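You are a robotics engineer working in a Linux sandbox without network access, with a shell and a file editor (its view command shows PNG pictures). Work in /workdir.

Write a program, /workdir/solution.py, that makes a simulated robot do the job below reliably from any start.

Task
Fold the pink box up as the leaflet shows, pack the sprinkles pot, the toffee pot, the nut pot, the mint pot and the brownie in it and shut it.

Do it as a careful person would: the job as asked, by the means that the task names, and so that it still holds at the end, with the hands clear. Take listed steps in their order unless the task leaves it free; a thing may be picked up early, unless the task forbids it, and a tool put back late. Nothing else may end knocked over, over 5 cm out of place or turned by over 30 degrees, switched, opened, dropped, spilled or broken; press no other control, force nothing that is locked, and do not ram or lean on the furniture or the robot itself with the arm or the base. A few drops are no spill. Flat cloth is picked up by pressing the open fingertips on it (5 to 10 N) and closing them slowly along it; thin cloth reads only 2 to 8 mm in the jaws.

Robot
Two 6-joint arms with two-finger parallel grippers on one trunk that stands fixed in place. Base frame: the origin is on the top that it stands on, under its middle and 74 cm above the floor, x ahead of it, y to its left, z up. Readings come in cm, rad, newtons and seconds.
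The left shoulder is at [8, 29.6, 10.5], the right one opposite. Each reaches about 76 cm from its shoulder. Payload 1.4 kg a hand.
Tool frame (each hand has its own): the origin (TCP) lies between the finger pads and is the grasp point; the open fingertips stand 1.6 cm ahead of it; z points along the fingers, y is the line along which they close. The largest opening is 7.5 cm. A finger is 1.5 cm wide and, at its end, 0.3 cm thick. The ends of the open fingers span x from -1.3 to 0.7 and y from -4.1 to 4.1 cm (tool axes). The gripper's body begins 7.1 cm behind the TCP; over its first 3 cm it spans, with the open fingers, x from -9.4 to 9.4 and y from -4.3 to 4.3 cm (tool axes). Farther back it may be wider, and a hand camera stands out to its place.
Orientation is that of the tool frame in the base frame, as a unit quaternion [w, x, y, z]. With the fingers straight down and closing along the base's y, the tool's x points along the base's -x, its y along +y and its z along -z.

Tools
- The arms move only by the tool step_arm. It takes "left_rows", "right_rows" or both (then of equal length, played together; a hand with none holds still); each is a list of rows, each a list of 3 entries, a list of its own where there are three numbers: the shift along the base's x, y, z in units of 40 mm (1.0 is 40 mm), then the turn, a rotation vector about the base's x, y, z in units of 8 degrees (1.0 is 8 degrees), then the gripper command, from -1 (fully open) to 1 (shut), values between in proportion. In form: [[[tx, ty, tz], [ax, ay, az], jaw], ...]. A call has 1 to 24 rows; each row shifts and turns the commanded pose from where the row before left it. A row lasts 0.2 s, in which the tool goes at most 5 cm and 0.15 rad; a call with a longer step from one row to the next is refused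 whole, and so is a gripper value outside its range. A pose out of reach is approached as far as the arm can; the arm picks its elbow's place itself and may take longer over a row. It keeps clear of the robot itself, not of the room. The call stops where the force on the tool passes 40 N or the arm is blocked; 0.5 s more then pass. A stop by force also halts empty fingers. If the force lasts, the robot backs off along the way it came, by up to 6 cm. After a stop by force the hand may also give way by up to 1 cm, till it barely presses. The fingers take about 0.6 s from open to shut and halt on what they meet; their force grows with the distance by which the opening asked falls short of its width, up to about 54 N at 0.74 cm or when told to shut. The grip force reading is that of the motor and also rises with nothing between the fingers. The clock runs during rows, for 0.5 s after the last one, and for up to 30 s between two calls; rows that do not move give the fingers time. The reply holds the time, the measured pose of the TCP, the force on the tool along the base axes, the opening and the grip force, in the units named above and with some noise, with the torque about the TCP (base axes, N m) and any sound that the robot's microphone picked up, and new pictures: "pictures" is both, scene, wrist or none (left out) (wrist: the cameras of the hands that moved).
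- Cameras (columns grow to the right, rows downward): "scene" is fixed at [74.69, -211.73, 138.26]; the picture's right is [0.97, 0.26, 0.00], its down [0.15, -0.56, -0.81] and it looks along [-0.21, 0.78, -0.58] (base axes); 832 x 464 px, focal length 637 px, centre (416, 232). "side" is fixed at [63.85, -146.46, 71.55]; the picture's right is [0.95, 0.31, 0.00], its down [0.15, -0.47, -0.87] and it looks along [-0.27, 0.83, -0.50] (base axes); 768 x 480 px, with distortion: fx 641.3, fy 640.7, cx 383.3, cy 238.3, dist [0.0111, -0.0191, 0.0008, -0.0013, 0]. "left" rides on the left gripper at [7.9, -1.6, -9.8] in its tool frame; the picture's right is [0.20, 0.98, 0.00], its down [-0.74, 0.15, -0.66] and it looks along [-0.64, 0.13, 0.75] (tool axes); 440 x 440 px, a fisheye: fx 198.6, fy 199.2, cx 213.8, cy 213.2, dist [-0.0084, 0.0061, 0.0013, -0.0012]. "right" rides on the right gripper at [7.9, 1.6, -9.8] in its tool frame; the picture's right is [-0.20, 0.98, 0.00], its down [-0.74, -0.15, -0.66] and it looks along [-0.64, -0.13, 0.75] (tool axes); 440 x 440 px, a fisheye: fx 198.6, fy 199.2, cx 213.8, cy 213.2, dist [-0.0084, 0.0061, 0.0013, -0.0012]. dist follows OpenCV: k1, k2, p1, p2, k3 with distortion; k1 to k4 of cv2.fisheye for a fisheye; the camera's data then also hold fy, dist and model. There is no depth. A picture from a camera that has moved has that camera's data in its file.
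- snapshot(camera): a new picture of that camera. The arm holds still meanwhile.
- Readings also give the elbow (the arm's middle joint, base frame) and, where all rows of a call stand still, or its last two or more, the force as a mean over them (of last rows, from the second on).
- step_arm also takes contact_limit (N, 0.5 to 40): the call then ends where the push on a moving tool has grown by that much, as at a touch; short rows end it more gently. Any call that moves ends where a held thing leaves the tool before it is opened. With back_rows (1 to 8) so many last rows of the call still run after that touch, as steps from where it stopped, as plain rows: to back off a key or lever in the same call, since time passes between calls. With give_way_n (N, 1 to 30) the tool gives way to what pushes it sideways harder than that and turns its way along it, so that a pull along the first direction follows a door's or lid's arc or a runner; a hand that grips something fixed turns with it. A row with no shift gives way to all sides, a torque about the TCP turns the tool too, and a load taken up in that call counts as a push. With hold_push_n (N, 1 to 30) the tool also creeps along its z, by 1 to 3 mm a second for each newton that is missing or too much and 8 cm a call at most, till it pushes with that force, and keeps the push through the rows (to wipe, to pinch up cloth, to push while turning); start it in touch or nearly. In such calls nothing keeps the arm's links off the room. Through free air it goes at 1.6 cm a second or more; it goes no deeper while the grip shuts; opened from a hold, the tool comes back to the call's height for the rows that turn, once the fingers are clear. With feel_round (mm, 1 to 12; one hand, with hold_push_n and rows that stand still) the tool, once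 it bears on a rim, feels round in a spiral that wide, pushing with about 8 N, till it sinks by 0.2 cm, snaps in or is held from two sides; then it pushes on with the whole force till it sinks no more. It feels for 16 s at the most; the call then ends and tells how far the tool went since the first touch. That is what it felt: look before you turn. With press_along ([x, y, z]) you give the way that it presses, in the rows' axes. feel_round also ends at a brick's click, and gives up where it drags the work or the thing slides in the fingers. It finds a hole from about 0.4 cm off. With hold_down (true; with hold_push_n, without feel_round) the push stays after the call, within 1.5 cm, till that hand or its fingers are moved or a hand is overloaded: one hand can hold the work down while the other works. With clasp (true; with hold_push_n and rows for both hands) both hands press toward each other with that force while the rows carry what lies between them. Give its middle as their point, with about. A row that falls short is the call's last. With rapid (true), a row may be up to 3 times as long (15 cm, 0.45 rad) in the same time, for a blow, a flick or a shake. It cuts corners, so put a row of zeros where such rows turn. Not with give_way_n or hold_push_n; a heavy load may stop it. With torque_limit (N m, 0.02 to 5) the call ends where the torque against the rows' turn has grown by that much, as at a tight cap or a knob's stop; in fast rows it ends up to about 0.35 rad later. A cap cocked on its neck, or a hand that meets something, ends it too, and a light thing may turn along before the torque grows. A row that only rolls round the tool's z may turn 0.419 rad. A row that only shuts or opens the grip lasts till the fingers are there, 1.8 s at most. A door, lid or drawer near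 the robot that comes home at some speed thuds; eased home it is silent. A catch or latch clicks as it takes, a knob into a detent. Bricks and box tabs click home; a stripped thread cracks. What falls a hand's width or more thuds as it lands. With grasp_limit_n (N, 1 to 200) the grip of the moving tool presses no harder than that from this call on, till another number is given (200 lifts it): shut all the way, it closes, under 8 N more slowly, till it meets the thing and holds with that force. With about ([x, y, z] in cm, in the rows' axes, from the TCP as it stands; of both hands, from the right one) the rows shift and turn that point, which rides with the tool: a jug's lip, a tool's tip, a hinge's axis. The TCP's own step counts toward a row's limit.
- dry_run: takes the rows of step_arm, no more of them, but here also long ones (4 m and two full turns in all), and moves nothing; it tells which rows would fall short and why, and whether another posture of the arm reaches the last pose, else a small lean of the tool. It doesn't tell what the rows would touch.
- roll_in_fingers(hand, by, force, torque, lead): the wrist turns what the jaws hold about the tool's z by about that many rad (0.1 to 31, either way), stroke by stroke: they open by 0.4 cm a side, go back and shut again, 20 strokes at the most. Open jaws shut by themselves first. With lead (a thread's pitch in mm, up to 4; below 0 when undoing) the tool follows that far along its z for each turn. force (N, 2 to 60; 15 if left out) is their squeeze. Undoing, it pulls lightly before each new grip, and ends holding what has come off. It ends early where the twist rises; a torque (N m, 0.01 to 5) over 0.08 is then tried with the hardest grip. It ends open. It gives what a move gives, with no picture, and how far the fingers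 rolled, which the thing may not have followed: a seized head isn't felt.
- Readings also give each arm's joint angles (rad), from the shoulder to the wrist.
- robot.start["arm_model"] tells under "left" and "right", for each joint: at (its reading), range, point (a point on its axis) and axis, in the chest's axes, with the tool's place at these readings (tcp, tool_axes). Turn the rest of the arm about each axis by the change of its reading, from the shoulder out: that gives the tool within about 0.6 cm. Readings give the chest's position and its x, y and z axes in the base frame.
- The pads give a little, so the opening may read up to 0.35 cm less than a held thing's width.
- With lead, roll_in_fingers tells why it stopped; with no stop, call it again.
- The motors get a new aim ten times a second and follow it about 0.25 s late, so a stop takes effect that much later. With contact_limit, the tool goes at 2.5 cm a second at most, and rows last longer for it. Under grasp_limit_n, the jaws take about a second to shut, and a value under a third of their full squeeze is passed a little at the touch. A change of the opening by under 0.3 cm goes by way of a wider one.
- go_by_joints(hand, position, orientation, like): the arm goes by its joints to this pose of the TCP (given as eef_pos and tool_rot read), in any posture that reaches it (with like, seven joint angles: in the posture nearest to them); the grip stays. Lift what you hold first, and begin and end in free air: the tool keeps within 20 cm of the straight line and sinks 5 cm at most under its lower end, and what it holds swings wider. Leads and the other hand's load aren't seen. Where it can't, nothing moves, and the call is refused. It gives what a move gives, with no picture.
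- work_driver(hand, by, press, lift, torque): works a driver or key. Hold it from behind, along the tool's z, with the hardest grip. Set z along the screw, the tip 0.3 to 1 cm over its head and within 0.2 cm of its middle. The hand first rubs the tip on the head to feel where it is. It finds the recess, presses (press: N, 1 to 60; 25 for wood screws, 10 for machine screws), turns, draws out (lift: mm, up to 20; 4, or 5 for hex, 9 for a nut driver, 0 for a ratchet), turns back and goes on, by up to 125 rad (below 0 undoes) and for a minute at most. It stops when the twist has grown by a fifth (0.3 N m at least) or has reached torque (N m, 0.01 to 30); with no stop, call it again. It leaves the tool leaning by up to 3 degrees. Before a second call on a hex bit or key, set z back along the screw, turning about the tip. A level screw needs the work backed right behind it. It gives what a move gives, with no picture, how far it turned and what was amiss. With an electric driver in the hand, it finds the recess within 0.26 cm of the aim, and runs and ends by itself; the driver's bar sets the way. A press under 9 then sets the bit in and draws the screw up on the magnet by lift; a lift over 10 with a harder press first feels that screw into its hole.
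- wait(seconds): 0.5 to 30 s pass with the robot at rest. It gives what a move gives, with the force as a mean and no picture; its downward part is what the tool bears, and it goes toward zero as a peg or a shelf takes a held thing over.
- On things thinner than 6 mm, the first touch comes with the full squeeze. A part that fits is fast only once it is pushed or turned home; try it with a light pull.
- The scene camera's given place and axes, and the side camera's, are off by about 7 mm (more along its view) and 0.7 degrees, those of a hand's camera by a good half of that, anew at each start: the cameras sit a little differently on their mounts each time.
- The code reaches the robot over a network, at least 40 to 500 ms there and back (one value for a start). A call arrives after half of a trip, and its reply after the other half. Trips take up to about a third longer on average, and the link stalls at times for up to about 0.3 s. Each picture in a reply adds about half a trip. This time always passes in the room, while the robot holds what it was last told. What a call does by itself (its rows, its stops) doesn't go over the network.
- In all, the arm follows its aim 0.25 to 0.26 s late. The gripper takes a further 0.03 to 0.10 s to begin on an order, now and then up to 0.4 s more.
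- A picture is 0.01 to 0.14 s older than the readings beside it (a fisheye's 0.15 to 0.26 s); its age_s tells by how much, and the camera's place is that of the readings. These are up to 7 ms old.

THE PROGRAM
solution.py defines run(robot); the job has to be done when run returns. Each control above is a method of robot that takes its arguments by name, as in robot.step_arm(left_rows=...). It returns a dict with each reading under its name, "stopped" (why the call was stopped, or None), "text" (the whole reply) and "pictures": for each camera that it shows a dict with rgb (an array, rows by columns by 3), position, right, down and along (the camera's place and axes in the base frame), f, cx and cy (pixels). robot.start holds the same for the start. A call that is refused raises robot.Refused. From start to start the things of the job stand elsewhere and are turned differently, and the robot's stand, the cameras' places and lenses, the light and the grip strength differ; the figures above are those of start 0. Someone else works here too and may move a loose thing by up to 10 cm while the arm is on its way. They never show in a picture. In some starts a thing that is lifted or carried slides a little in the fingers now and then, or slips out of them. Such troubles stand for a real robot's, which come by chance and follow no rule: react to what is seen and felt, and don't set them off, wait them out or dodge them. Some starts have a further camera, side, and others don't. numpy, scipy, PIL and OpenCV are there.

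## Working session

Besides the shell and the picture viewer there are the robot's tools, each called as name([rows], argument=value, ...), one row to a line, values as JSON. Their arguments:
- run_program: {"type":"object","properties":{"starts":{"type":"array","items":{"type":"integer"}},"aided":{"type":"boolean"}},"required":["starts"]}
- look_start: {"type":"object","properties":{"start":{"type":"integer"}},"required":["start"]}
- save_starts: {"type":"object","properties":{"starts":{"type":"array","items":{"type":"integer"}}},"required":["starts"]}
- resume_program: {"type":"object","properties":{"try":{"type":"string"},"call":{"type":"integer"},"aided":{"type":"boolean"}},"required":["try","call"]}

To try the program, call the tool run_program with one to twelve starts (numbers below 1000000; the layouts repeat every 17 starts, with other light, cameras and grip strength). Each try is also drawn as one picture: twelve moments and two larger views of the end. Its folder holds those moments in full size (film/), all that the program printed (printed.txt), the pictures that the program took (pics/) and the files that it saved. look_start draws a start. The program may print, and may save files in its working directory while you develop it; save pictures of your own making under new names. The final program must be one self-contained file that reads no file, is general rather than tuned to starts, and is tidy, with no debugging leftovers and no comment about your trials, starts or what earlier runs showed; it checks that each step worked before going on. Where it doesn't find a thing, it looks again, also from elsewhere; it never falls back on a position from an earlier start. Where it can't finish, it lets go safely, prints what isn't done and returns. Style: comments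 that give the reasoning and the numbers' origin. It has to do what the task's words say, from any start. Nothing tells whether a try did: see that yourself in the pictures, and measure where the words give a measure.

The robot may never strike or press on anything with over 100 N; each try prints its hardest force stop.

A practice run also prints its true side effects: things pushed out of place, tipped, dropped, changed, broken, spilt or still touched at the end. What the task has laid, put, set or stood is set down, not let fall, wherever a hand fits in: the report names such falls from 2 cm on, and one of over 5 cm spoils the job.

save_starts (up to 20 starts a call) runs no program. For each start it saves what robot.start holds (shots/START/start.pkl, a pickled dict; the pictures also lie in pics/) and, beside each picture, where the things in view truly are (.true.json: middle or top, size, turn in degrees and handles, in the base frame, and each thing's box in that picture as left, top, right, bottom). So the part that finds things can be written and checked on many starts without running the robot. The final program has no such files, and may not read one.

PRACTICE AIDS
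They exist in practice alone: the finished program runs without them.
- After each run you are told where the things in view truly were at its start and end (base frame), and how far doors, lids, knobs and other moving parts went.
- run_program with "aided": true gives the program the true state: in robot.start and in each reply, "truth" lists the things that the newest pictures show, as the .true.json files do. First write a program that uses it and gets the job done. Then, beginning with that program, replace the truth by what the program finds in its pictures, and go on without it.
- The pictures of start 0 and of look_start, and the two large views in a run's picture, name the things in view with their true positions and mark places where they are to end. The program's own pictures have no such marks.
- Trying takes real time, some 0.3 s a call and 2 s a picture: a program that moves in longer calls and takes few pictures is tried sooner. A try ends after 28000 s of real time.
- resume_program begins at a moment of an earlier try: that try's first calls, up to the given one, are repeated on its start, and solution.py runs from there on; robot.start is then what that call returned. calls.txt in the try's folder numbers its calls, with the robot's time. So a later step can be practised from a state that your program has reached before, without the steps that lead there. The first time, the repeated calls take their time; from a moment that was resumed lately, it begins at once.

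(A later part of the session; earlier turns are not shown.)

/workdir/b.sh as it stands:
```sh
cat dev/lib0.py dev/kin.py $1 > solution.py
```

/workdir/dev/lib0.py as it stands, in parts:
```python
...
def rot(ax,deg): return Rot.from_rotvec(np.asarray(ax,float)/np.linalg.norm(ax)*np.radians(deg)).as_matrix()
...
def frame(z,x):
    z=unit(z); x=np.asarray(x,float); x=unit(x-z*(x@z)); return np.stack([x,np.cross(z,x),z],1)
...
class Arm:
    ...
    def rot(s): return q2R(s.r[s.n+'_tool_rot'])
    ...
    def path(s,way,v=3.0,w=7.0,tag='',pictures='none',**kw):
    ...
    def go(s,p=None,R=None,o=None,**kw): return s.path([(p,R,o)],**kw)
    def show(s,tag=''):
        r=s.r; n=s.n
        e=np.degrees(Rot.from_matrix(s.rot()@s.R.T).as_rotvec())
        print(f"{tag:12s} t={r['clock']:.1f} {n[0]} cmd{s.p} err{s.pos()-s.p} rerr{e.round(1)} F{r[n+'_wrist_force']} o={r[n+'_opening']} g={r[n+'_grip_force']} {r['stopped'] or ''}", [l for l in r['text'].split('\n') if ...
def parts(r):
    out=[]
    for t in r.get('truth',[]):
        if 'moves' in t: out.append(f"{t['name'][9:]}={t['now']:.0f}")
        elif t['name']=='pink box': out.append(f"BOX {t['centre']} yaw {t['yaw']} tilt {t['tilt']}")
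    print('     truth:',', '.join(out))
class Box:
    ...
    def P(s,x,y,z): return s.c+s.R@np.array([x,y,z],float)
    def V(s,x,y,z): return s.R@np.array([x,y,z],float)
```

```bash
cd /workdir; cut -c1-200 runs/004_start8/printed.txt | head -16; cat > dev/mont.py <<'EOF'
import sys,cv2,numpy as np,glob
# usage: mont.py out cols scale files...
out,cols,k=sys.argv[1],int(sys.argv[2]),float(sys.argv[3]); fs=sys.argv[4:]
ims=[]
for f in fs:
    crop=None
    if '@' in f: f,c=f.split('@'); crop=list(map(int,c.split(',')))
    for g in sorted(glob.glob(f)):
        i=cv2.imread(g)
        if crop: i=i[crop[1]:crop[3],crop[0]:crop[2]]
        i=cv2.resize(i,None,fx=k,fy=k,interpolation=cv2.INTER_CUBIC if k>1 else cv2.INTER_AREA)
        cv2.putText(i,g.split('/')[-1][:-4],(3,14),0,0.5,(0,255,255),1); ims.append(i)
h=max(i.shape[0] for i in ims); w=max(i.shape[1] for i in ims)
ims=[cv2.copyMakeBorder(i,0,h-i.shape[0],0,w-i.shape[1],0) for i in ims]
while len(ims)%cols: ims.append(np.zeros_like(ims[0]))
cv2.imwrite(out,np.vstack([np.hstack(ims[r:r+cols]) for r in range(0,len(ims),cols)]))
EOF
python3 dev/mont.py pics/a.png 3 1.3 'runs/004_start8/pics/0*[1-9]_right.png'
```

```text
above        t=2.1 r cmd[ 24.2 -37.   12. ] err[-0.28 -0.07 -0.06] rerr[0.2 0.4 1.1] F[1.0, -0.3, 1.5] o=7.52 g=0.0  
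     truth: BOX [24.2, -37.0, 0.2] yaw 58.0 tilt 0, left side=0, right side=0, back wall=-0, front wall=-0, wall top=-0, left back ear=0, left front ear=-0, right back ear=0
low          t=3.5 r cmd[ 24.2 -37.    4. ] err[-0.43  0.32  0.26] rerr[0.5 1.  0.4] F[-1.2, 0.1, 1.6] o=7.52 g=0.0  
     truth: BOX [24.2, -37.0, 0.2] yaw 58.0 tilt 0, left side=0, right side=0, back wall=-0, front wall=-0, wall top=-0, left back ear=0, right back ear=0, left front ear=-0, right front ear=-0
z3           t=4.3 r cmd[ 24.2 -37.    3. ] err[-0.04  0.1   0.18] rerr[0.3 0.3 0.3] F[-0.3, -0.9, 1.1] o=7.52 g=0.1  
z2.5         t=5.1 r cmd[ 24.2 -37.    2.5] err[-0.08  0.12  0.08] rerr[0.3 0.2 0.2] F[0.2, -1.0, 1.7] o=7.52 g=0.0  
z2           t=5.9 r cmd[ 24.2 -37.    2. ] err[-0.1   0.06  0.01] rerr[0.3 0.2 0.1] F[-0.7, 0.3, 1.5] o=7.52 g=0.1  
z1.5         t=6.8 r cmd[ 24.2 -37.    1.5] err[-0.1   0.02  0.37] rerr[0.2 0.2 0.1] F[2.4, 1.3, 15.0] o=7.48 g=0.0  
z1           t=7.6 r cmd[ 24.2 -37.    1. ] err[-0.32  0.12  0.64] rerr[ 0.5  0.9 -0. ] F[4.8, 2.7, 26.5] o=7.45 g=0.1  
z0.5         t=8.8 r cmd[ 24.2 -37.    0.5] err[-0.11  0.06  1.36] rerr[0.1 0.3 0.1] F[2.6, 0.3, 17.7] o=7.45 g=0.1 stopped in row 1 (right hand): the force on the tool passed its limit at 42 N (the r
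z0           t=9.9 r cmd[ 24.2 -37.    0. ] err[-0.11  0.06  1.86] rerr[0.  0.1 0. ] F[3.4, 0.3, 18.1] o=7.45 g=0.0 stopped in row 1 (right hand): the force on the tool passed its limit at 63 N (the r
     truth: BOX [24.2, -37.0, 0.2] yaw 58.0 tilt 0, right side=0, left side=0, back wall=0, front wall=0, wall top=-0, right back ear=0, left back ear=0, right front ear=-0, left front ear=0
drag         t=12.0 r cmd[ 30.35 -38.48   0.  ] err[-5.48  1.42  1.9 ] rerr[ 4.4 12.8  3. ] F[-5.7, -8.4, 33.6] o=7.38 g=0.0  ['stops so far: 2, the hardest at 63 N']
     truth: BOX [24.2, -37.0, 0.2] yaw 58.0 tilt 0, right side=0, front wall=0, left side=0, back wall=0, wall top=-0, right front ear=0, left front ear=0, right back ear=0, left back ear=0
drag         t=13.6 r cmd[ 32.47 -35.09   0.  ] err[-7.05 -2.23  2.49] rerr[-2.  15.1 -1.6] F[4.2, -3.0, 14.7] o=7.45 g=0.0 stopped in row 5 (right hand): the force on the tool passed its limit at 41 
     truth: BOX [24.2, -37.0, 0.2] yaw 58.0 tilt 0, front wall=0, right side=0, left side=0, back wall=0, wall top=-0, right front ear=0, left front ear=0, inner wall=-0, right back ear=0
```

View /workdir/pics/a.png

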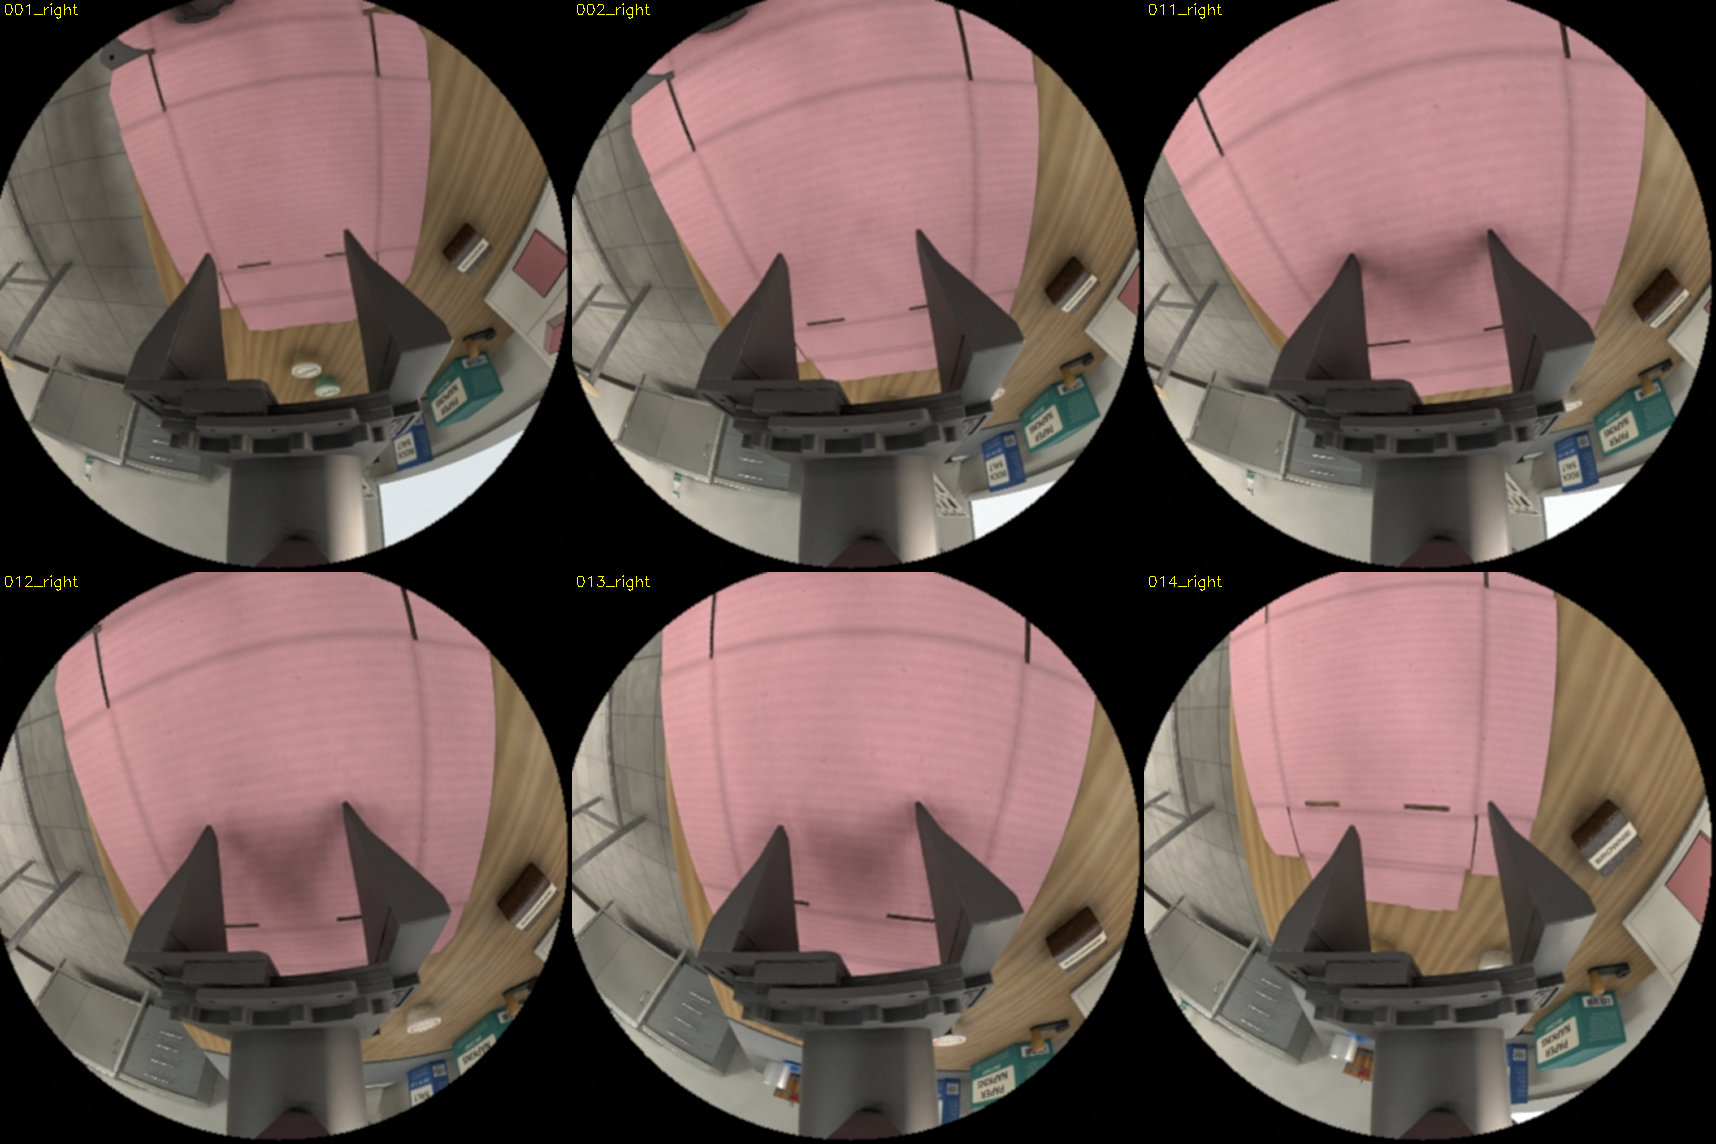

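```bash
cd /workdir; python3 - <<'EOF'
s=open('dev/lib0.py').read()
s=s.replace("and 'allow a turn' not in l]","and 'allow a turn' not in l and not l.startswith('stop')]").replace("{r['stopped'] or ''}","{(r['stopped'] or '')[:110]}")
open('dev/lib0.py','w').write(s)
EOF
cat > dev/e1.py <<'EOF'
def run(robot):
    a=Arm(robot,'right'); b=Box(robot.start)
    Rd=frame(-Z,b.V(0,1,0))
    r=a.go(b.P(0,0,10),Rd,tag='above')
    r=a.go(b.P(0,0,3),Rd,tag='low')
    r=a.go(b.P(0,0,0),v=0.2,contact_limit=3,tag='touch')
    z=a.p[2]-0.1
    for k in range(1,5):
        r=a.go(b.P(0,-1.5*k,z),v=0.5,tag='drag',pictures='wrist'); parts(r)
    r=a.go(b.P(3,-6,z),v=0.5,tag='drag',pictures='wrist'); parts(r)
    r=a.go(b.P(3,-6,z),rot(Z,-15)@Rd,v=1,w=3,tag='turn',pictures='wrist'); parts(r)
    r=a.go(b.P(3,-6,10),tag='up',pictures='both'); parts(r)
EOF
sh b.sh dev/e1.py
```

```text
(no output)
```

run_program(starts=[8,6], aided=true)

```text
start 8: the program ran to its end; ended at 16 s after 10 calls; force stops 0; side effects: none; picture: runs/005_start8/film.png
truly, at the start (base frame, cm): pink box middle [24.2, -37.0, 0.2], turned 58.0 degrees; sprinkles pot middle [55.9, -40.4, 1.4], turned 70.0 degrees; pink box inside top [24.1, -36.9, 0.3], turned 58.0 degrees; toffee pot middle [26.2, -2.6, 1.4], turned 29.0 degrees; nut pot middle [48.3, -53.3, 1.4], turned -91.0 degrees; mint pot middle [58.1, -55.6, 1.4], turned -99.0 degrees; brownie middle [43.2, -24.4, 1.2], turned 114.0 degrees; pink box left side middle [18.2, -46.5, 0.2], turned to 0.0 degrees (shut 90.0, open 0.0); pink box left front ear middle [28.2, -52.8, 0.2], turned to -0.0 degrees (shut 90.0, open 0.0); black shaft seal middle [28.3, 15.6, 0.7], turned -43.0 degrees; pink box left back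 ear middle [8.3, -40.3, 0.2], turned to 0.0 degrees (shut 90.0, open 0.0); pink box front wall middle [34.1, -43.3, 0.2], turned to -0.0 degrees (shut 90.0, open 0.0); pink box wall top middle [36.6, -44.8, 0.2], turned to -0.0 degrees (shut 90.0, open 0.0); pink box back wall middle [14.3, -30.8, 0.2], turned to -0.0 degrees (shut 90.0, open 0.0); pink box inner wall middle [39.0, -46.3, 0.2], turned to -0.0 degrees (shut 90.0, open 0.0); pink box left lid wing middle [-0.9, -33.3, 0.2], turned to 0.0 degrees (shut 90.0, open 0.0)
truly, at the end (base frame, cm): pink box middle [27.6, -37.2, 0.2], turned 60.0 degrees; sprinkles pot middle [55.9, -40.4, 1.4], turned 70.0 degrees; pink box inside top [27.5, -37.1, 0.3], turned 60.0 degrees; toffee pot middle [26.2, -2.6, 1.4], turned 29.0 degrees; nut pot middle [48.3, -53.3, 1.4], turned -91.0 degrees; mint pot middle [58.1, -55.6, 1.4], turned -99.0 degrees; brownie middle [43.2, -24.4, 1.2], turned 114.0 degrees; pink box front wall middle [37.7, -43.1, 0.2], turned to 0.0 degrees (shut 90.0, open 0.0); pink box right side middle [33.3, -27.5, 0.2], turned to 0.0 degrees (shut 90.0, open 0.0); pink box wall top middle [40.2, -44.6, 0.2], turned to -0.0 degrees (shut 90.0, open 0.0); pink box left side middle [22.0, -46.9, 0.2], turned to 0.0 degrees (shut 90.0, open 0.0); pink box right front ear middle [43.4, -33.4, 0.2], turned to 0.0 degrees (shut 90.0, open 0.0); pink box inner wall middle [42.7, -46.0, 0.2], turned to -0.0 degrees (shut 90.0, open 0.0); pink box left front ear middle [32.1, -52.8, 0.2], turned to 0.0 degrees (shut 90.0, open 0.0); pink box back wall middle [17.5, -31.3, 0.2], turned to -0.0 degrees (shut 90.0, open 0.0); black shaft seal middle [28.3, 15.6, 0.7], turned -43.0 degrees
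truly, parts that move: pink box left side turns from 90 (shut) to 0 (open) degrees: 0 at the start, 0 to 0 on the way, 0 at the end; pink box left front ear turns from 90 (shut) to 0 (open) degrees: -0 at the start, -0 to -0 on the way, 0 at the end; pink box left back ear turns from 90 (shut) to 0 (open) degrees: 0 at the start, 0 to 0 on the way, 0 at the end; pink box front wall turns from 90 (shut) to 0 (open) degrees: -0 at the start, -0 to 0.1 on the way, 0 at the end; pink box wall top turns from 90 (shut) to 0 (open) degrees: -0 at the start, -0 to -0 on the way, -0 at the end; pink box back wall turns from 90 (shut) to 0 (open) degrees: -0 at the start, -0 to -0 on the way, -0 at the end; pink box inner wall turns from 90 (shut) to 0 (open) degrees: -0 at the start, -0 to -0 on the way, -0 at the end; pink box left lid wing turns from 90 (shut) to 0 (open) degrees: 0 at the start, 0 to 0 on the way, 0 at the end
cmd[ 24.2 -37.    3. ] err[-0.41  0.27  0.29] rerr[0.6 1.  0.6] F[-1.2, -1.2, 1.2] o=7.52 g=0.1  
touch        t=5.5 r cmd[ 24.2 -37.    0. ] err[-0.11  0.06  1.95] rerr[0.3 0.2 0.4] F[0.0, 1.2, 3.2] o=7.51 g=0.1 stopped in row 9 (right hand): the force on the tool changed by as much as was asked; the commanded pose now l 
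drag         t=7.0 r cmd[ 25.47 -37.79   1.85] err[-0.84  0.46  0.07] rerr[ 0.9  2.  -0.4] F[-2.2, 1.0, 3.7] o=7.52 g=0.0  
     truth: BOX [24.5, -37.2, 0.2] yaw 58.0 tilt 0, left side=0, right side=0, front wall=0, back wall=-0, wall top=-0, left front ear=0, right front ear=-0, left back ear=0, right back ear=0
drag         t=8.5 r cmd[ 26.74 -38.59   1.85] err[-1.01  0.65  0.08] rerr[ 1.2  2.4 -0.7] F[-2.8, 1.8, 5.2] o=7.52 g=0.0  
     truth: BOX [25.0, -37.5, 0.2] yaw 58.0 tilt 0, front wall=0, right side=0, left side=0, back wall=0, wall top=-0, right front ear=0, left front ear=0, inner wall=-0, right back ear=0
drag         t=9.7 r cmd[ 28.02 -39.38   1.85] err[-0.9   0.68  0.06] rerr[ 1.1  2.2 -0.7] F[-3.9, 1.7, 4.0] o=7.52 g=0.1  
     truth: BOX [25.7, -37.9, 0.2] yaw 58.0 tilt 0, front wall=0, right side=0, left side=0, wall top=-0, back wall=0, right front ear=0, left front ear=0, inner wall=-0, right back ear=0
drag         t=11.0 r cmd[ 29.29 -40.18   1.85] err[-0.58  0.53  0.09] rerr[ 0.5  1.4 -0.9] F[-1.7, 3.1, 2.4] o=7.52 g=0.1  
     truth: BOX [26.3, -38.3, 0.2] yaw 58.0 tilt 0, front wall=0, right side=0, left side=0, wall top=-0, right front ear=0, back wall=0, left front ear=0, inner wall=-0, right back ear=0
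drag         t=12.8 r cmd[ 30.88 -37.64   1.85] err[-0.48 -0.09  0.07] rerr[-0.6  1.   0.7] F[-4.2, -0.3, 4.9] o=7.48 g=0.0  
     truth: BOX [27.4, -37.2, 0.2] yaw 60.0 tilt 0, front wall=0, right side=0, wall top=-0, left side=0, right front ear=0, inner wall=-0, back wall=-0, left front ear=0, right back ear=0
turn         t=14.6 r cmd[ 30.88 -37.64   1.85] err[-0.88  0.42  0.08] rerr[1.  2.2 1.2] F[-0.2, -0.8, 5.2] o=7.48 g=0.0  
     truth: BOX [27.6, -37.2, 0.2] yaw 60.0 tilt 0, front wall=0, right side=0, wall top=-0, left side=0, right front ear=0, back wall=0, inner wall=-0, left front ear=0, right back ear=0
up           t=15.9 r cmd[ 30.88 -37.64  10.  ] err[ 0.44 -0.2  -0.54] rerr[-0.4 -1.1 -0.2] F[0.0, 0.2, -0.7] o=7.49 g=0.1  
     truth: BOX [27.6, -37.2, 0.2] yaw 60.0 tilt 0, front wall=0, right side=0, wall top=-0, right front ear=0, left side=0, inner wall=-0, left front ear=0, back wall=-0

start 6: the program ran to its end; ended at 17 s after 10 calls; force stops 0; side effects: none; picture: runs/005_start6/film.png
truly, at the start (base frame, cm): pink box middle [26.8, -35.0, 0.2], turned 29.0 degrees; sprinkles pot middle [69.1, -41.8, 1.4], turned 131.0 degrees; pink box inside top [26.7, -34.9, 0.3], turned 29.0 degrees; toffee pot middle [23.9, 0.9, 1.4], turned 123.0 degrees; nut pot middle [61.3, -36.6, 1.4], turned -108.0 degrees; mint pot middle [58.0, -59.2, 1.4], turned 119.0 degrees; brownie middle [47.4, -53.4, 1.2], turned 48.0 degrees; pink box left front ear middle [22.8, -50.7, 0.2], turned to -0.0 degrees (shut 90.0, open 0.0); pink box left side middle [17.0, -40.5, 0.2], turned to 0.0 degrees (shut 90.0, open 0.0); black shaft seal middle [28.3, 15.6, 0.7], turned -43.0 degrees; pink box front wall middle [32.5, -45.2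, 0.2], turned to -0.0 degrees (shut 90.0, open 0.0); pink box wall top middle [34.0, -47.7, 0.2], turned to -0.0 degrees (shut 90.0, open 0.0); pink box inner wall middle [35.4, -50.2, 0.2], turned to 0.0 degrees (shut 90.0, open 0.0); pink box left back ear middle [11.3, -30.3, 0.2], turned to 0.0 degrees (shut 90.0, open 0.0); pink box back wall middle [21.0, -24.8, 0.2], turned to -0.0 degrees (shut 90.0, open 0.0); pink box right front ear middle [42.3, -39.8, 0.2], turned to -0.0 degrees (shut 90.0, open 0.0)
truly, at the end (base frame, cm): pink box middle [28.7, -36.2, 0.2], turned 31.0 degrees; sprinkles pot middle [69.1, -41.8, 1.4], turned 131.0 degrees; pink box inside top [28.6, -36.1, 0.3], turned 31.0 degrees; toffee pot middle [23.9, 0.9, 1.4], turned 123.0 degrees; nut pot middle [61.3, -36.6, 1.4], turned -108.0 degrees; mint pot middle [58.0, -59.2, 1.4], turned 119.0 degrees; brownie middle [47.4, -53.4, 1.2], turned 48.0 degrees; pink box front wall middle [34.6, -46.3, 0.2], turned to 0.0 degrees (shut 90.0, open 0.0); pink box right side middle [38.3, -30.5, 0.2], turned to 0.0 degrees (shut 90.0, open 0.0); pink box wall top middle [36.1, -48.8, 0.2], turned to -0.0 degrees (shut 90.0, open 0.0); pink box right front ear middle [44.3, -40.6, 0.2], turned to 0.0 degrees (shut 90.0, open 0.0); pink box inner wall middle [37.5, -51.2, 0.2], turned to -0.0 degrees (shut 90.0, open 0.0); pink box left side middle [19.0, -41.9, 0.2], turned to 0.0 degrees (shut 90.0, open 0.0); pink box left front ear middle [25.0, -52.0, 0.2], turned to 0.0 degrees (shut 90.0, open 0.0); pink box back wall middle [22.7, -26.1, 0.2], turned to -0.0 degrees (shut 90.0, open 0.0); black shaft seal middle [28.3, 15.6, 0.7], turned -43.0 degrees
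truly, parts that move: pink box left front ear turns from 90 (shut) to 0 (open) degrees: -0 at the start, -0 to -0 on the way, 0 at the end; pink box left side turns from 90 (shut) to 0 (open) degrees: 0 at the start, 0 to 0 on the way, 0 at the end; pink box front wall turns from 90 (shut) to 0 (open) degrees: -0 at the start, -0 to -0 on the way, 0 at the end; pink box wall top turns from 90 (shut) to 0 (open) degrees: -0 at the start, -0 to -0 on the way, -0 at the end; pink box inner wall turns from 90 (shut) to 0 (open) degrees: 0 at the start, 0 to 0 on the way, -0 at the end; pink box left back ear turns from 90 (shut) to 0 (open) degrees: 0 at the start, 0 to 0 on the way, 0 at the end; pink box back wall turns from 90 (shut) to 0 (open) degrees: -0 at the start, -0 to -0 on the way, -0 at the end; pink box right front ear turns from 90 (shut) to 0 (open) degrees: -0 at the start, -0 to -0 on the way, 0 at the end
 r cmd[ 26.8 -35.    3. ] err[-0.45  0.15  0.35] rerr[0.4 0.9 0.3] F[0.0, -0.1, 1.3] o=7.51 g=0.1  
touch        t=6.2 r cmd[ 26.8 -35.    0. ] err[-0.07  0.04  1.89] rerr[0.3 0.2 0.2] F[-2.6, 0.5, 1.8] o=7.5 g=0.1 stopped in row 9 (right hand): the force on the tool changed by as much as was asked; the commanded pose now l 
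drag         t=7.6 r cmd[ 27.53 -36.31   1.79] err[-0.16  0.27  0.07] rerr[ 0.6  0.2 -0.4] F[-2.0, 1.7, 1.5] o=7.51 g=0.0  
     truth: BOX [27.1, -35.4, 0.2] yaw 29.0 tilt 0, right side=0, left side=0, front wall=0, back wall=0, wall top=-0, right front ear=0, left front ear=0, right back ear=0, left back ear=0
drag         t=9.0 r cmd[ 28.25 -37.62   1.79] err[-0.17  0.27  0.06] rerr[ 0.7  0.1 -0.6] F[-1.6, 1.8, -0.3] o=7.51 g=0.0  
     truth: BOX [27.3, -35.7, 0.2] yaw 29.0 tilt 0, front wall=0, right side=0, left side=0, back wall=0, wall top=-0, right front ear=0, left front ear=0, inner wall=-0, right back ear=0
drag         t=10.5 r cmd[ 28.98 -38.94   1.79] err[-0.09  0.29  0.08] rerr[ 0.6  0.2 -0.4] F[-1.8, 1.3, 0.8] o=7.51 g=0.1  
     truth: BOX [27.5, -36.1, 0.2] yaw 29.0 tilt 0, front wall=0, right side=0, left side=0, wall top=-0, back wall=0, right front ear=0, left front ear=0, inner wall=-0, right back ear=0
drag         t=11.8 r cmd[ 29.71 -40.25   1.79] err[-0.08  0.23  0.06] rerr[ 0.6  0.1 -0.7] F[-1.8, 3.2, 0.8] o=7.51 g=0.1  
     truth: BOX [27.7, -36.4, 0.2] yaw 29.0 tilt 0, front wall=0, wall top=-0, right side=0, left side=0, right front ear=0, inner wall=-0, left front ear=0, back wall=-0, right back ear=0
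drag         t=13.8 r cmd[ 32.33 -38.79   1.79] err[-0.15 -0.09  0.1 ] rerr[-0.   0.2  0.4] F[-2.9, 0.7, 1.9] o=7.5 g=0.1  
     truth: BOX [28.6, -36.1, 0.2] yaw 31.0 tilt 0, front wall=0, right side=0, wall top=-0, right front ear=0, left side=0, inner wall=-0, left front ear=0, back wall=-0, right back ear=0
turn         t=15.7 r cmd[ 32.33 -38.79   1.79] err[-0.37  0.42  0.1 ] rerr[1.5 0.6 1. ] F[0.3, 0.0, 3.9] o=7.5 g=0.1  
     truth: BOX [28.6, -36.2, 0.2] yaw 31.0 tilt 0, front wall=0, right side=0, wall top=-0, right front ear=0, left side=0, inner wall=-0, back wall=-0, left front ear=0, right back ear=0
up           t=17.1 r cmd[ 32.33 -38.79  10.  ] err[ 0.54 -0.28 -0.27] rerr[-0.4 -1.4  0.1] F[0.6, -0.1, -1.5] o=7.51 g=0.1  
     truth: BOX [28.7, -36.2, 0.2] yaw 31.0 tilt 0, front wall=0, right side=0, wall top=-0, right front ear=0, inner wall=-0, left side=0, left front ear=0, back wall=-0
```

```bash
cd /workdir; cut -c1-200 runs/*5_start8/printed.txt runs/*_start6/printed.txt
```

```text
above        t=2.0 r cmd[ 24.2 -37.   10. ] err[-0.47 -0.17  0.  ] rerr[0.5 0.6 2.2] F[0.7, -0.3, 1.3] o=7.52 g=0.0  
low          t=3.2 r cmd[ 24.2 -37.    3. ] err[-0.41  0.27  0.29] rerr[0.6 1.  0.6] F[-1.2, -1.2, 1.2] o=7.52 g=0.1  
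touch        t=5.5 r cmd[ 24.2 -37.    0. ] err[-0.11  0.06  1.95] rerr[0.3 0.2 0.4] F[0.0, 1.2, 3.2] o=7.51 g=0.1 stopped in row 9 (right hand): the force on the tool changed by as much as was asked;
drag         t=7.0 r cmd[ 25.47 -37.79   1.85] err[-0.84  0.46  0.07] rerr[ 0.9  2.  -0.4] F[-2.2, 1.0, 3.7] o=7.52 g=0.0  
     truth: BOX [24.5, -37.2, 0.2] yaw 58.0 tilt 0, left side=0, right side=0, front wall=0, back wall=-0, wall top=-0, left front ear=0, right front ear=-0, left back ear=0, right back ear=0
drag         t=8.5 r cmd[ 26.74 -38.59   1.85] err[-1.01  0.65  0.08] rerr[ 1.2  2.4 -0.7] F[-2.8, 1.8, 5.2] o=7.52 g=0.0  
     truth: BOX [25.0, -37.5, 0.2] yaw 58.0 tilt 0, front wall=0, right side=0, left side=0, back wall=0, wall top=-0, right front ear=0, left front ear=0, inner wall=-0, right back ear=0
drag         t=9.7 r cmd[ 28.02 -39.38   1.85] err[-0.9   0.68  0.06] rerr[ 1.1  2.2 -0.7] F[-3.9, 1.7, 4.0] o=7.52 g=0.1  
     truth: BOX [25.7, -37.9, 0.2] yaw 58.0 tilt 0, front wall=0, right side=0, left side=0, wall top=-0, back wall=0, right front ear=0, left front ear=0, inner wall=-0, right back ear=0
drag         t=11.0 r cmd[ 29.29 -40.18   1.85] err[-0.58  0.53  0.09] rerr[ 0.5  1.4 -0.9] F[-1.7, 3.1, 2.4] o=7.52 g=0.1  
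     truth: BOX [26.3, -38.3, 0.2] yaw 58.0 tilt 0, front wall=0, right side=0, left side=0, wall top=-0, right front ear=0, back wall=0, left front ear=0, inner wall=-0, right back ear=0
drag         t=12.8 r cmd[ 30.88 -37.64   1.85] err[-0.48 -0.09  0.07] rerr[-0.6  1.   0.7] F[-4.2, -0.3, 4.9] o=7.48 g=0.0  
     truth: BOX [27.4, -37.2, 0.2] yaw 60.0 tilt 0, front wall=0, right side=0, wall top=-0, left side=0, right front ear=0, inner wall=-0, back wall=-0, left front ear=0, right back ear=0
turn         t=14.6 r cmd[ 30.88 -37.64   1.85] err[-0.88  0.42  0.08] rerr[1.  2.2 1.2] F[-0.2, -0.8, 5.2] o=7.48 g=0.0  
     truth: BOX [27.6, -37.2, 0.2] yaw 60.0 tilt 0, front wall=0, right side=0, wall top=-0, left side=0, right front ear=0, back wall=0, inner wall=-0, left front ear=0, right back ear=0
up           t=15.9 r cmd[ 30.88 -37.64  10.  ] err[ 0.44 -0.2  -0.54] rerr[-0.4 -1.1 -0.2] F[0.0, 0.2, -0.7] o=7.49 g=0.1  
     truth: BOX [27.6, -37.2, 0.2] yaw 60.0 tilt 0, front wall=0, right side=0, wall top=-0, right front ear=0, left side=0, inner wall=-0, left front ear=0, back wall=-0
above        t=2.5 r cmd[ 26.8 -35.   10. ] err[-0.36 -0.17  0.09] rerr[0.2 0.4 2.3] F[0.5, -0.2, 0.4] o=7.51 g=0.0  
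low          t=3.7 r cmd[ 26.8 -35.    3. ] err[-0.45  0.15  0.35] rerr[0.4 0.9 0.3] F[0.0, -0.1, 1.3] o=7.51 g=0.1  
touch        t=6.2 r cmd[ 26.8 -35.    0. ] err[-0.07  0.04  1.89] rerr[0.3 0.2 0.2] F[-2.6, 0.5, 1.8] o=7.5 g=0.1 stopped in row 9 (right hand): the force on the tool changed by as much as was asked;
drag         t=7.6 r cmd[ 27.53 -36.31   1.79] err[-0.16  0.27  0.07] rerr[ 0.6  0.2 -0.4] F[-2.0, 1.7, 1.5] o=7.51 g=0.0  
     truth: BOX [27.1, -35.4, 0.2] yaw 29.0 tilt 0, right side=0, left side=0, front wall=0, back wall=0, wall top=-0, right front ear=0, left front ear=0, right back ear=0, left back ear=0
drag         t=9.0 r cmd[ 28.25 -37.62   1.79] err[-0.17  0.27  0.06] rerr[ 0.7  0.1 -0.6] F[-1.6, 1.8, -0.3] o=7.51 g=0.0  
     truth: BOX [27.3, -35.7, 0.2] yaw 29.0 tilt 0, front wall=0, right side=0, left side=0, back wall=0, wall top=-0, right front ear=0, left front ear=0, inner wall=-0, right back ear=0
drag         t=10.5 r cmd[ 28.98 -38.94   1.79] err[-0.09  0.29  0.08] rerr[ 0.6  0.2 -0.4] F[-1.8, 1.3, 0.8] o=7.51 g=0.1  
     truth: BOX [27.5, -36.1, 0.2] yaw 29.0 tilt 0, front wall=0, right side=0, left side=0, wall top=-0, back wall=0, right front ear=0, left front ear=0, inner wall=-0, right back ear=0
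drag         t=11.8 r cmd[ 29.71 -40.25   1.79] err[-0.08  0.23  0.06] rerr[ 0.6  0.1 -0.7] F[-1.8, 3.2, 0.8] o=7.51 g=0.1  
     truth: BOX [27.7, -36.4, 0.2] yaw 29.0 tilt 0, front wall=0, wall top=-0, right side=0, left side=0, right front ear=0, inner wall=-0, left front ear=0, back wall=-0, right back ear=0
drag         t=13.8 r cmd[ 32.33 -38.79   1.79] err[-0.15 -0.09  0.1 ] rerr[-0.   0.2  0.4] F[-2.9, 0.7, 1.9] o=7.5 g=0.1  
     truth: BOX [28.6, -36.1, 0.2] yaw 31.0 tilt 0, front wall=0, right side=0, wall top=-0, right front ear=0, left side=0, inner wall=-0, left front ear=0, back wall=-0, right back ear=0
turn         t=15.7 r cmd[ 32.33 -38.79   1.79] err[-0.37  0.42  0.1 ] rerr[1.5 0.6 1. ] F[0.3, 0.0, 3.9] o=7.5 g=0.1  
     truth: BOX [28.6, -36.2, 0.2] yaw 31.0 tilt 0, front wall=0, right side=0, wall top=-0, right front ear=0, left side=0, inner wall=-0, back wall=-0, left front ear=0, right back ear=0
up           t=17.1 r cmd[ 32.33 -38.79  10.  ] err[ 0.54 -0.28 -0.27] rerr[-0.4 -1.4  0.1] F[0.6, -0.1, -1.5] o=7.51 g=0.1  
     truth: BOX [28.7, -36.2, 0.2] yaw 31.0 tilt 0, front wall=0, right side=0, wall top=-0, right front ear=0, inner wall=-0, left side=0, left front ear=0, back wall=-0
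```

```bash
cd /workdir; cat > dev/e1.py <<'EOF'
def run(robot):
    a=Arm(robot,'right'); b=Box(robot.start)
    Rd=frame(-Z,b.V(0,1,0))
    def pose(xi,zi,beta,o,y=-2):
        # inner fingertip at (xi, zi); beta>0 raises the outer finger
        R=rot(b.V(0,-1,0),beta)@Rd
        return (b.P(xi,y,zi)+R@np.array([0,o/2,-1.6]),R,o)
    a.path([pose(7.6,6,-3,7.2)],tag='above')
    a.path([pose(7.6,1,-3,7.2)],tag='low',pictures='wrist')
    a.path([pose(7.6,0.0,-3,7.2)],v=0.3,tag='press',pictures='wrist')
    for o in (6.6,6.2,5.9):
        r=a.path([pose(7.6,0.0,-3,o)]*3,tag='close',pictures='wrist',grasp_limit_n=6); parts(r)
    for be in (5,15,25,35,45):
        r=a.path([pose(7.6,0.0,be,5.7)],w=3,tag=f'tilt{be}',pictures='wrist'); parts(r)
    r=a.path([pose(7.6,0.0,45,7.5)]*3,w=3,tag='open',pictures='wrist'); parts(r)
    r=a.path([pose(7.6,6,30,7.5)],tag='up',pictures='both'); parts(r)
    robot.wait(seconds=5); parts(robot.snapshot(camera='right'))
EOF
sh b.sh dev/e1.py; cat > p.sh <<'EOF'
d=$(ls -td runs/* | head -1); echo $d; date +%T; cut -c1-${1:-220} $d/printed.txt
EOF
```

```text
(no output)
```

run_program(starts=[8], aided=true)

```text
start 8: the program ran to its end; ended at 25 s after 15 calls; force stops 0; side effects: none; picture: runs/006_start8/film.png
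truly, at the start (base frame, cm): pink box middle [24.2, -37.0, 0.2], turned 58.0 degrees; sprinkles pot middle [55.9, -40.4, 1.4], turned 70.0 degrees; pink box inside top [24.1, -36.9, 0.3], turned 58.0 degrees; toffee pot middle [26.2, -2.6, 1.4], turned 29.0 degrees; nut pot middle [48.3, -53.3, 1.4], turned -91.0 degrees; mint pot middle [58.1, -55.6, 1.4], turned -99.0 degrees; brownie middle [43.2, -24.4, 1.2], turned 114.0 degrees; pink box left side middle [18.2, -46.5, 0.2], turned to 0.0 degrees (shut 90.0, open 0.0); pink box left front ear middle [28.2, -52.8, 0.2], turned to -0.0 degrees (shut 90.0, open 0.0); black shaft seal middle [28.3, 15.6, 0.7], turned -43.0 degrees; pink box left back ear middle [8.3, -40.3, 0.2], turned to 0.0 degrees (shut 90.0, open 0.0); pink box front wall middle [34.1, -43.3, 0.2], turned to -0.0 degrees (shut 90.0, open 0.0); pink box wall top middle [36.6, -44.8, 0.2], turned to -0.0 degrees (shut 90.0, open 0.0); pink box back wall middle [14.3, -30.8, 0.2], turned to -0.0 degrees (shut 90.0, open 0.0); pink box inner wall middle [39.0, -46.3, 0.2], turned to -0.0 degrees (shut 90.0, open 0.0); pink box left lid wing middle [-0.9, -33.3, 0.2], turned to 0.0 degrees (shut 90.0, open 0.0)
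truly, at the end (base frame, cm): pink box middle [24.2, -36.9, 0.2], turned 58.0 degrees; sprinkles pot middle [55.9, -40.4, 1.4], turned 70.0 degrees; pink box inside top [24.0, -36.8, 0.3], turned 58.0 degrees; toffee pot middle [26.2, -2.6, 1.4], turned 29.0 degrees; nut pot middle [48.3, -53.3, 1.4], turned -91.0 degrees; mint pot middle [58.1, -55.6, 1.4], turned -99.0 degrees; brownie middle [43.2, -24.4, 1.2], turned 114.0 degrees; pink box right side middle [30.2, -27.5, 0.2], turned to 0.0 degrees (shut 90.0, open 0.0); pink box right front ear middle [40.1, -33.8, 0.2], turned to 0.0 degrees (shut 90.0, open 0.0); pink box right back ear middle [20.3, -21.2, 0.2], turned to 0.0 degrees (shut 90.0, open 0.0); pink box front wall middle [34.1, -43.2, 0.2], turned to 0.0 degrees (shut 90.0, open 0.0); pink box wall top middle [36.5, -44.8, 0.2], turned to -0.0 degrees (shut 90.0, open 0.0); pink box back wall middle [14.3, -30.6, 0.2], turned to 0.0 degrees (shut 90.0, open 0.0); black shaft seal middle [28.3, 15.6, 0.7], turned -43.0 degrees; pink box inner wall middle [38.9, -46.3, 0.2], turned to -0.0 degrees (shut 90.0, open 0.0); pink box left side middle [18.2, -46.4, 0.2], turned to 0.1 degrees (shut 90.0, open 0.0)
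truly, parts that move: pink box left side turns from 90 (shut) to 0 (open) degrees: 0 at the start, 0 to 0.1 on the way, 0.1 at the end; pink box left front ear turns from 90 (shut) to 0 (open) degrees: -0 at the start, -0 to -0 on the way, -0 at the end; pink box left back ear turns from 90 (shut) to 0 (open) degrees: 0 at the start, 0 to 0 on the way, 0 at the end; pink box front wall turns from 90 (shut) to 0 (open) degrees: -0 at the start, -0 to -0 on the way, 0 at the end; pink box wall top turns from 90 (shut) to 0 (open) degrees: -0 at the start, -0 to -0 on the way, -0 at the end; pink box back wall turns from 90 (shut) to 0 (open) degrees: -0 at the start, -0 to -0 on the way, 0 at the end; pink box inner wall turns from 90 (shut) to 0 (open) degrees: -0 at the start, -0 to -0 on the way, -0 at the end; pink box left lid wing turns from 90 (shut) to 0 (open) degrees: 0 at the start, 0 to 0 on the way, 0 at the end
se        t=9.0 r cmd[ 31.53 -29.05   1.44] err[0.08 0.24 0.27] rerr[ 0.6 -0.3 -0. ] F[5.0, 2.0, 10.6] o=6.04 g=4.3  
     truth: BOX [24.4, -36.8, 0.2] yaw 58.0 tilt 0, right side=1, right front ear=0, right back ear=0, front wall=0, wall top=-0, back wall=0, inner wall=-0, left side=-0
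tilt5        t=10.8 r cmd[ 31.35 -29.33   1.84] err[0.11 0.19 0.28] rerr[ 0.6 -0.  -0.7] F[1.3, 0.8, 7.5] o=5.61 g=0.0  
     truth: BOX [24.2, -36.9, 0.2] yaw 58.0 tilt 0, right side=0, right front ear=0, right back ear=0, front wall=0, wall top=-0, back wall=0, inner wall=-0, left side=0
tilt15       t=12.2 r cmd[ 31.16 -29.63   2.28] err[0.16 0.22 0.26] rerr[ 0.6  0.5 -1.1] F[2.8, 0.5, 4.9] o=5.6 g=0.0  
     truth: BOX [24.2, -36.9, 0.2] yaw 58.0 tilt 0, right side=0, right front ear=0, right back ear=0, front wall=0, wall top=-0, back wall=0, inner wall=-0, left side=0
tilt25       t=13.7 r cmd[ 30.93 -30.     2.65] err[0.19 0.29 0.28] rerr[ 0.8  0.3 -1.3] F[1.6, -1.7, 6.7] o=5.6 g=0.2  
     truth: BOX [24.2, -36.9, 0.2] yaw 58.0 tilt 0, right side=0, right front ear=0, right back ear=0, front wall=0, wall top=-0, back wall=0, inner wall=-0, left side=0
tilt35       t=15.1 r cmd[ 30.67 -30.41   2.95] err[0.17 0.27 0.31] rerr[ 1.   0.2 -0.9] F[1.6, -0.9, 5.2] o=5.62 g=0.0  
     truth: BOX [24.2, -36.9, 0.2] yaw 58.0 tilt 0, right side=0, right front ear=0, front wall=0, right back ear=0, wall top=-0, back wall=0, inner wall=-0, left side=0
tilt45       t=16.5 r cmd[ 30.39 -30.87   3.15] err[0.19 0.23 0.36] rerr[ 1.1  0.3 -0.8] F[-0.3, -0.5, 5.6] o=5.6 g=0.1  
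     truth: BOX [24.2, -36.9, 0.2] yaw 58.0 tilt 0, right side=0, right front ear=0, front wall=0, right back ear=0, wall top=-0, back wall=0, inner wall=-0, left side=0
open         t=17.8 r cmd[ 30.73 -30.33   3.78] err[0.17 0.32 0.42] rerr[ 1.8 -0.8 -0.2] F[1.5, -3.7, 5.7] o=7.45 g=0.0  
     truth: BOX [24.2, -36.9, 0.2] yaw 58.0 tilt 0, right side=0, right front ear=0, front wall=0, right back ear=0, wall top=-0, back wall=0, inner wall=-0, left side=0
up           t=19.0 r cmd[ 31.22 -29.54   9.26] err[0.28 0.25 0.05] rerr[ 0.9 -1.9  0.9] F[0.6, -0.7, -1.6] o=7.48 g=0.0  
     truth: BOX [24.2, -36.9, 0.2] yaw 58.0 tilt 0, right side=0, right front ear=0, right back ear=0, front wall=0, wall top=-0, back wall=0, inner wall=-0, left side=0
     truth: BOX [24.2, -36.9, 0.2] yaw 58.0 tilt 0, right side=0, right front ear=0, right back ear=0, front wall=0, wall top=-0, back wall=0, inner wall=-0, left side=0
```

```bash
cd /workdir; sh p.sh | head -14;  d=$(ls -td runs/* | head -1); python3 dev/mont.py pics/a.png 4 1 "$d/pics/0*[1-9]_right.png" "$d/pics/010_right.png"
```

```text
runs/006_start8
17:56:29
above        t=2.9 r cmd[ 31.87 -28.49   7.41] err[-0.09 -0.2  -0.08] rerr[0.5 0.1 1.6] F[-3.1, 0.3, 0.0] o=7.2 g=0.0  
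low          t=3.9 r cmd[ 31.87 -28.49   2.41] err[-0.35 -0.05  0.15] rerr[0.5 1.2 0.4] F[-0.8, 0.3, 0.5] o=7.2 g=0.1  
press        t=5.3 r cmd[ 31.87 -28.49   1.41] err[-0.09  0.02  0.28] rerr[0.5 0.3 0.4] F[0.4, -1.4, 9.6] o=7.2 g=0.1  
close        t=6.5 r cmd[ 31.71 -28.75   1.43] err[0.05 0.12 0.26] rerr[0.3 0.2 0.1] F[3.7, 0.8, 10.6] o=6.68 g=0.6  
     truth: BOX [24.3, -36.9, 0.2] yaw 58.0 tilt 0, right side=0, right front ear=0, right back ear=0, front wall=0, wall top=0, back wall=0, inner wall=-0, left side=-0
close        t=7.8 r cmd[ 31.61 -28.92   1.44] err[0.05 0.19 0.22] rerr[ 0.3  0.  -0.1] F[3.8, 2.3, 13.2] o=6.26 g=0.0  
     truth: BOX [24.4, -36.8, 0.2] yaw 58.0 tilt 0, right side=0, right front ear=0, right back ear=0, front wall=0, wall top=-0, back wall=0, inner wall=-0, left side=-0
close        t=9.0 r cmd[ 31.53 -29.05   1.44] err[0.08 0.24 0.27] rerr[ 0.6 -0.3 -0. ] F[5.0, 2.0, 10.6] o=6.04 g=4.3  
     truth: BOX [24.4, -36.8, 0.2] yaw 58.0 tilt 0, right side=1, right front ear=0, right back ear=0, front wall=0, wall top=-0, back wall=0, inner wall=-0, left side=-0
tilt5        t=10.8 r cmd[ 31.35 -29.33   1.84] err[0.11 0.19 0.28] rerr[ 0.6 -0.  -0.7] F[1.3, 0.8, 7.5] o=5.61 g=0.0  
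     truth: BOX [24.2, -36.9, 0.2] yaw 58.0 tilt 0, right side=0, right front ear=0, right back ear=0, front wall=0, wall top=-0, back wall=0, inner wall=-0, left side=0
tilt15       t=12.2 r cmd[ 31.16 -29.63   2.28] err[0.16 0.22 0.26] rerr[ 0.6  0.5 -1.1] F[2.8, 0.5, 4.9] o=5.6 g=0.0  
```

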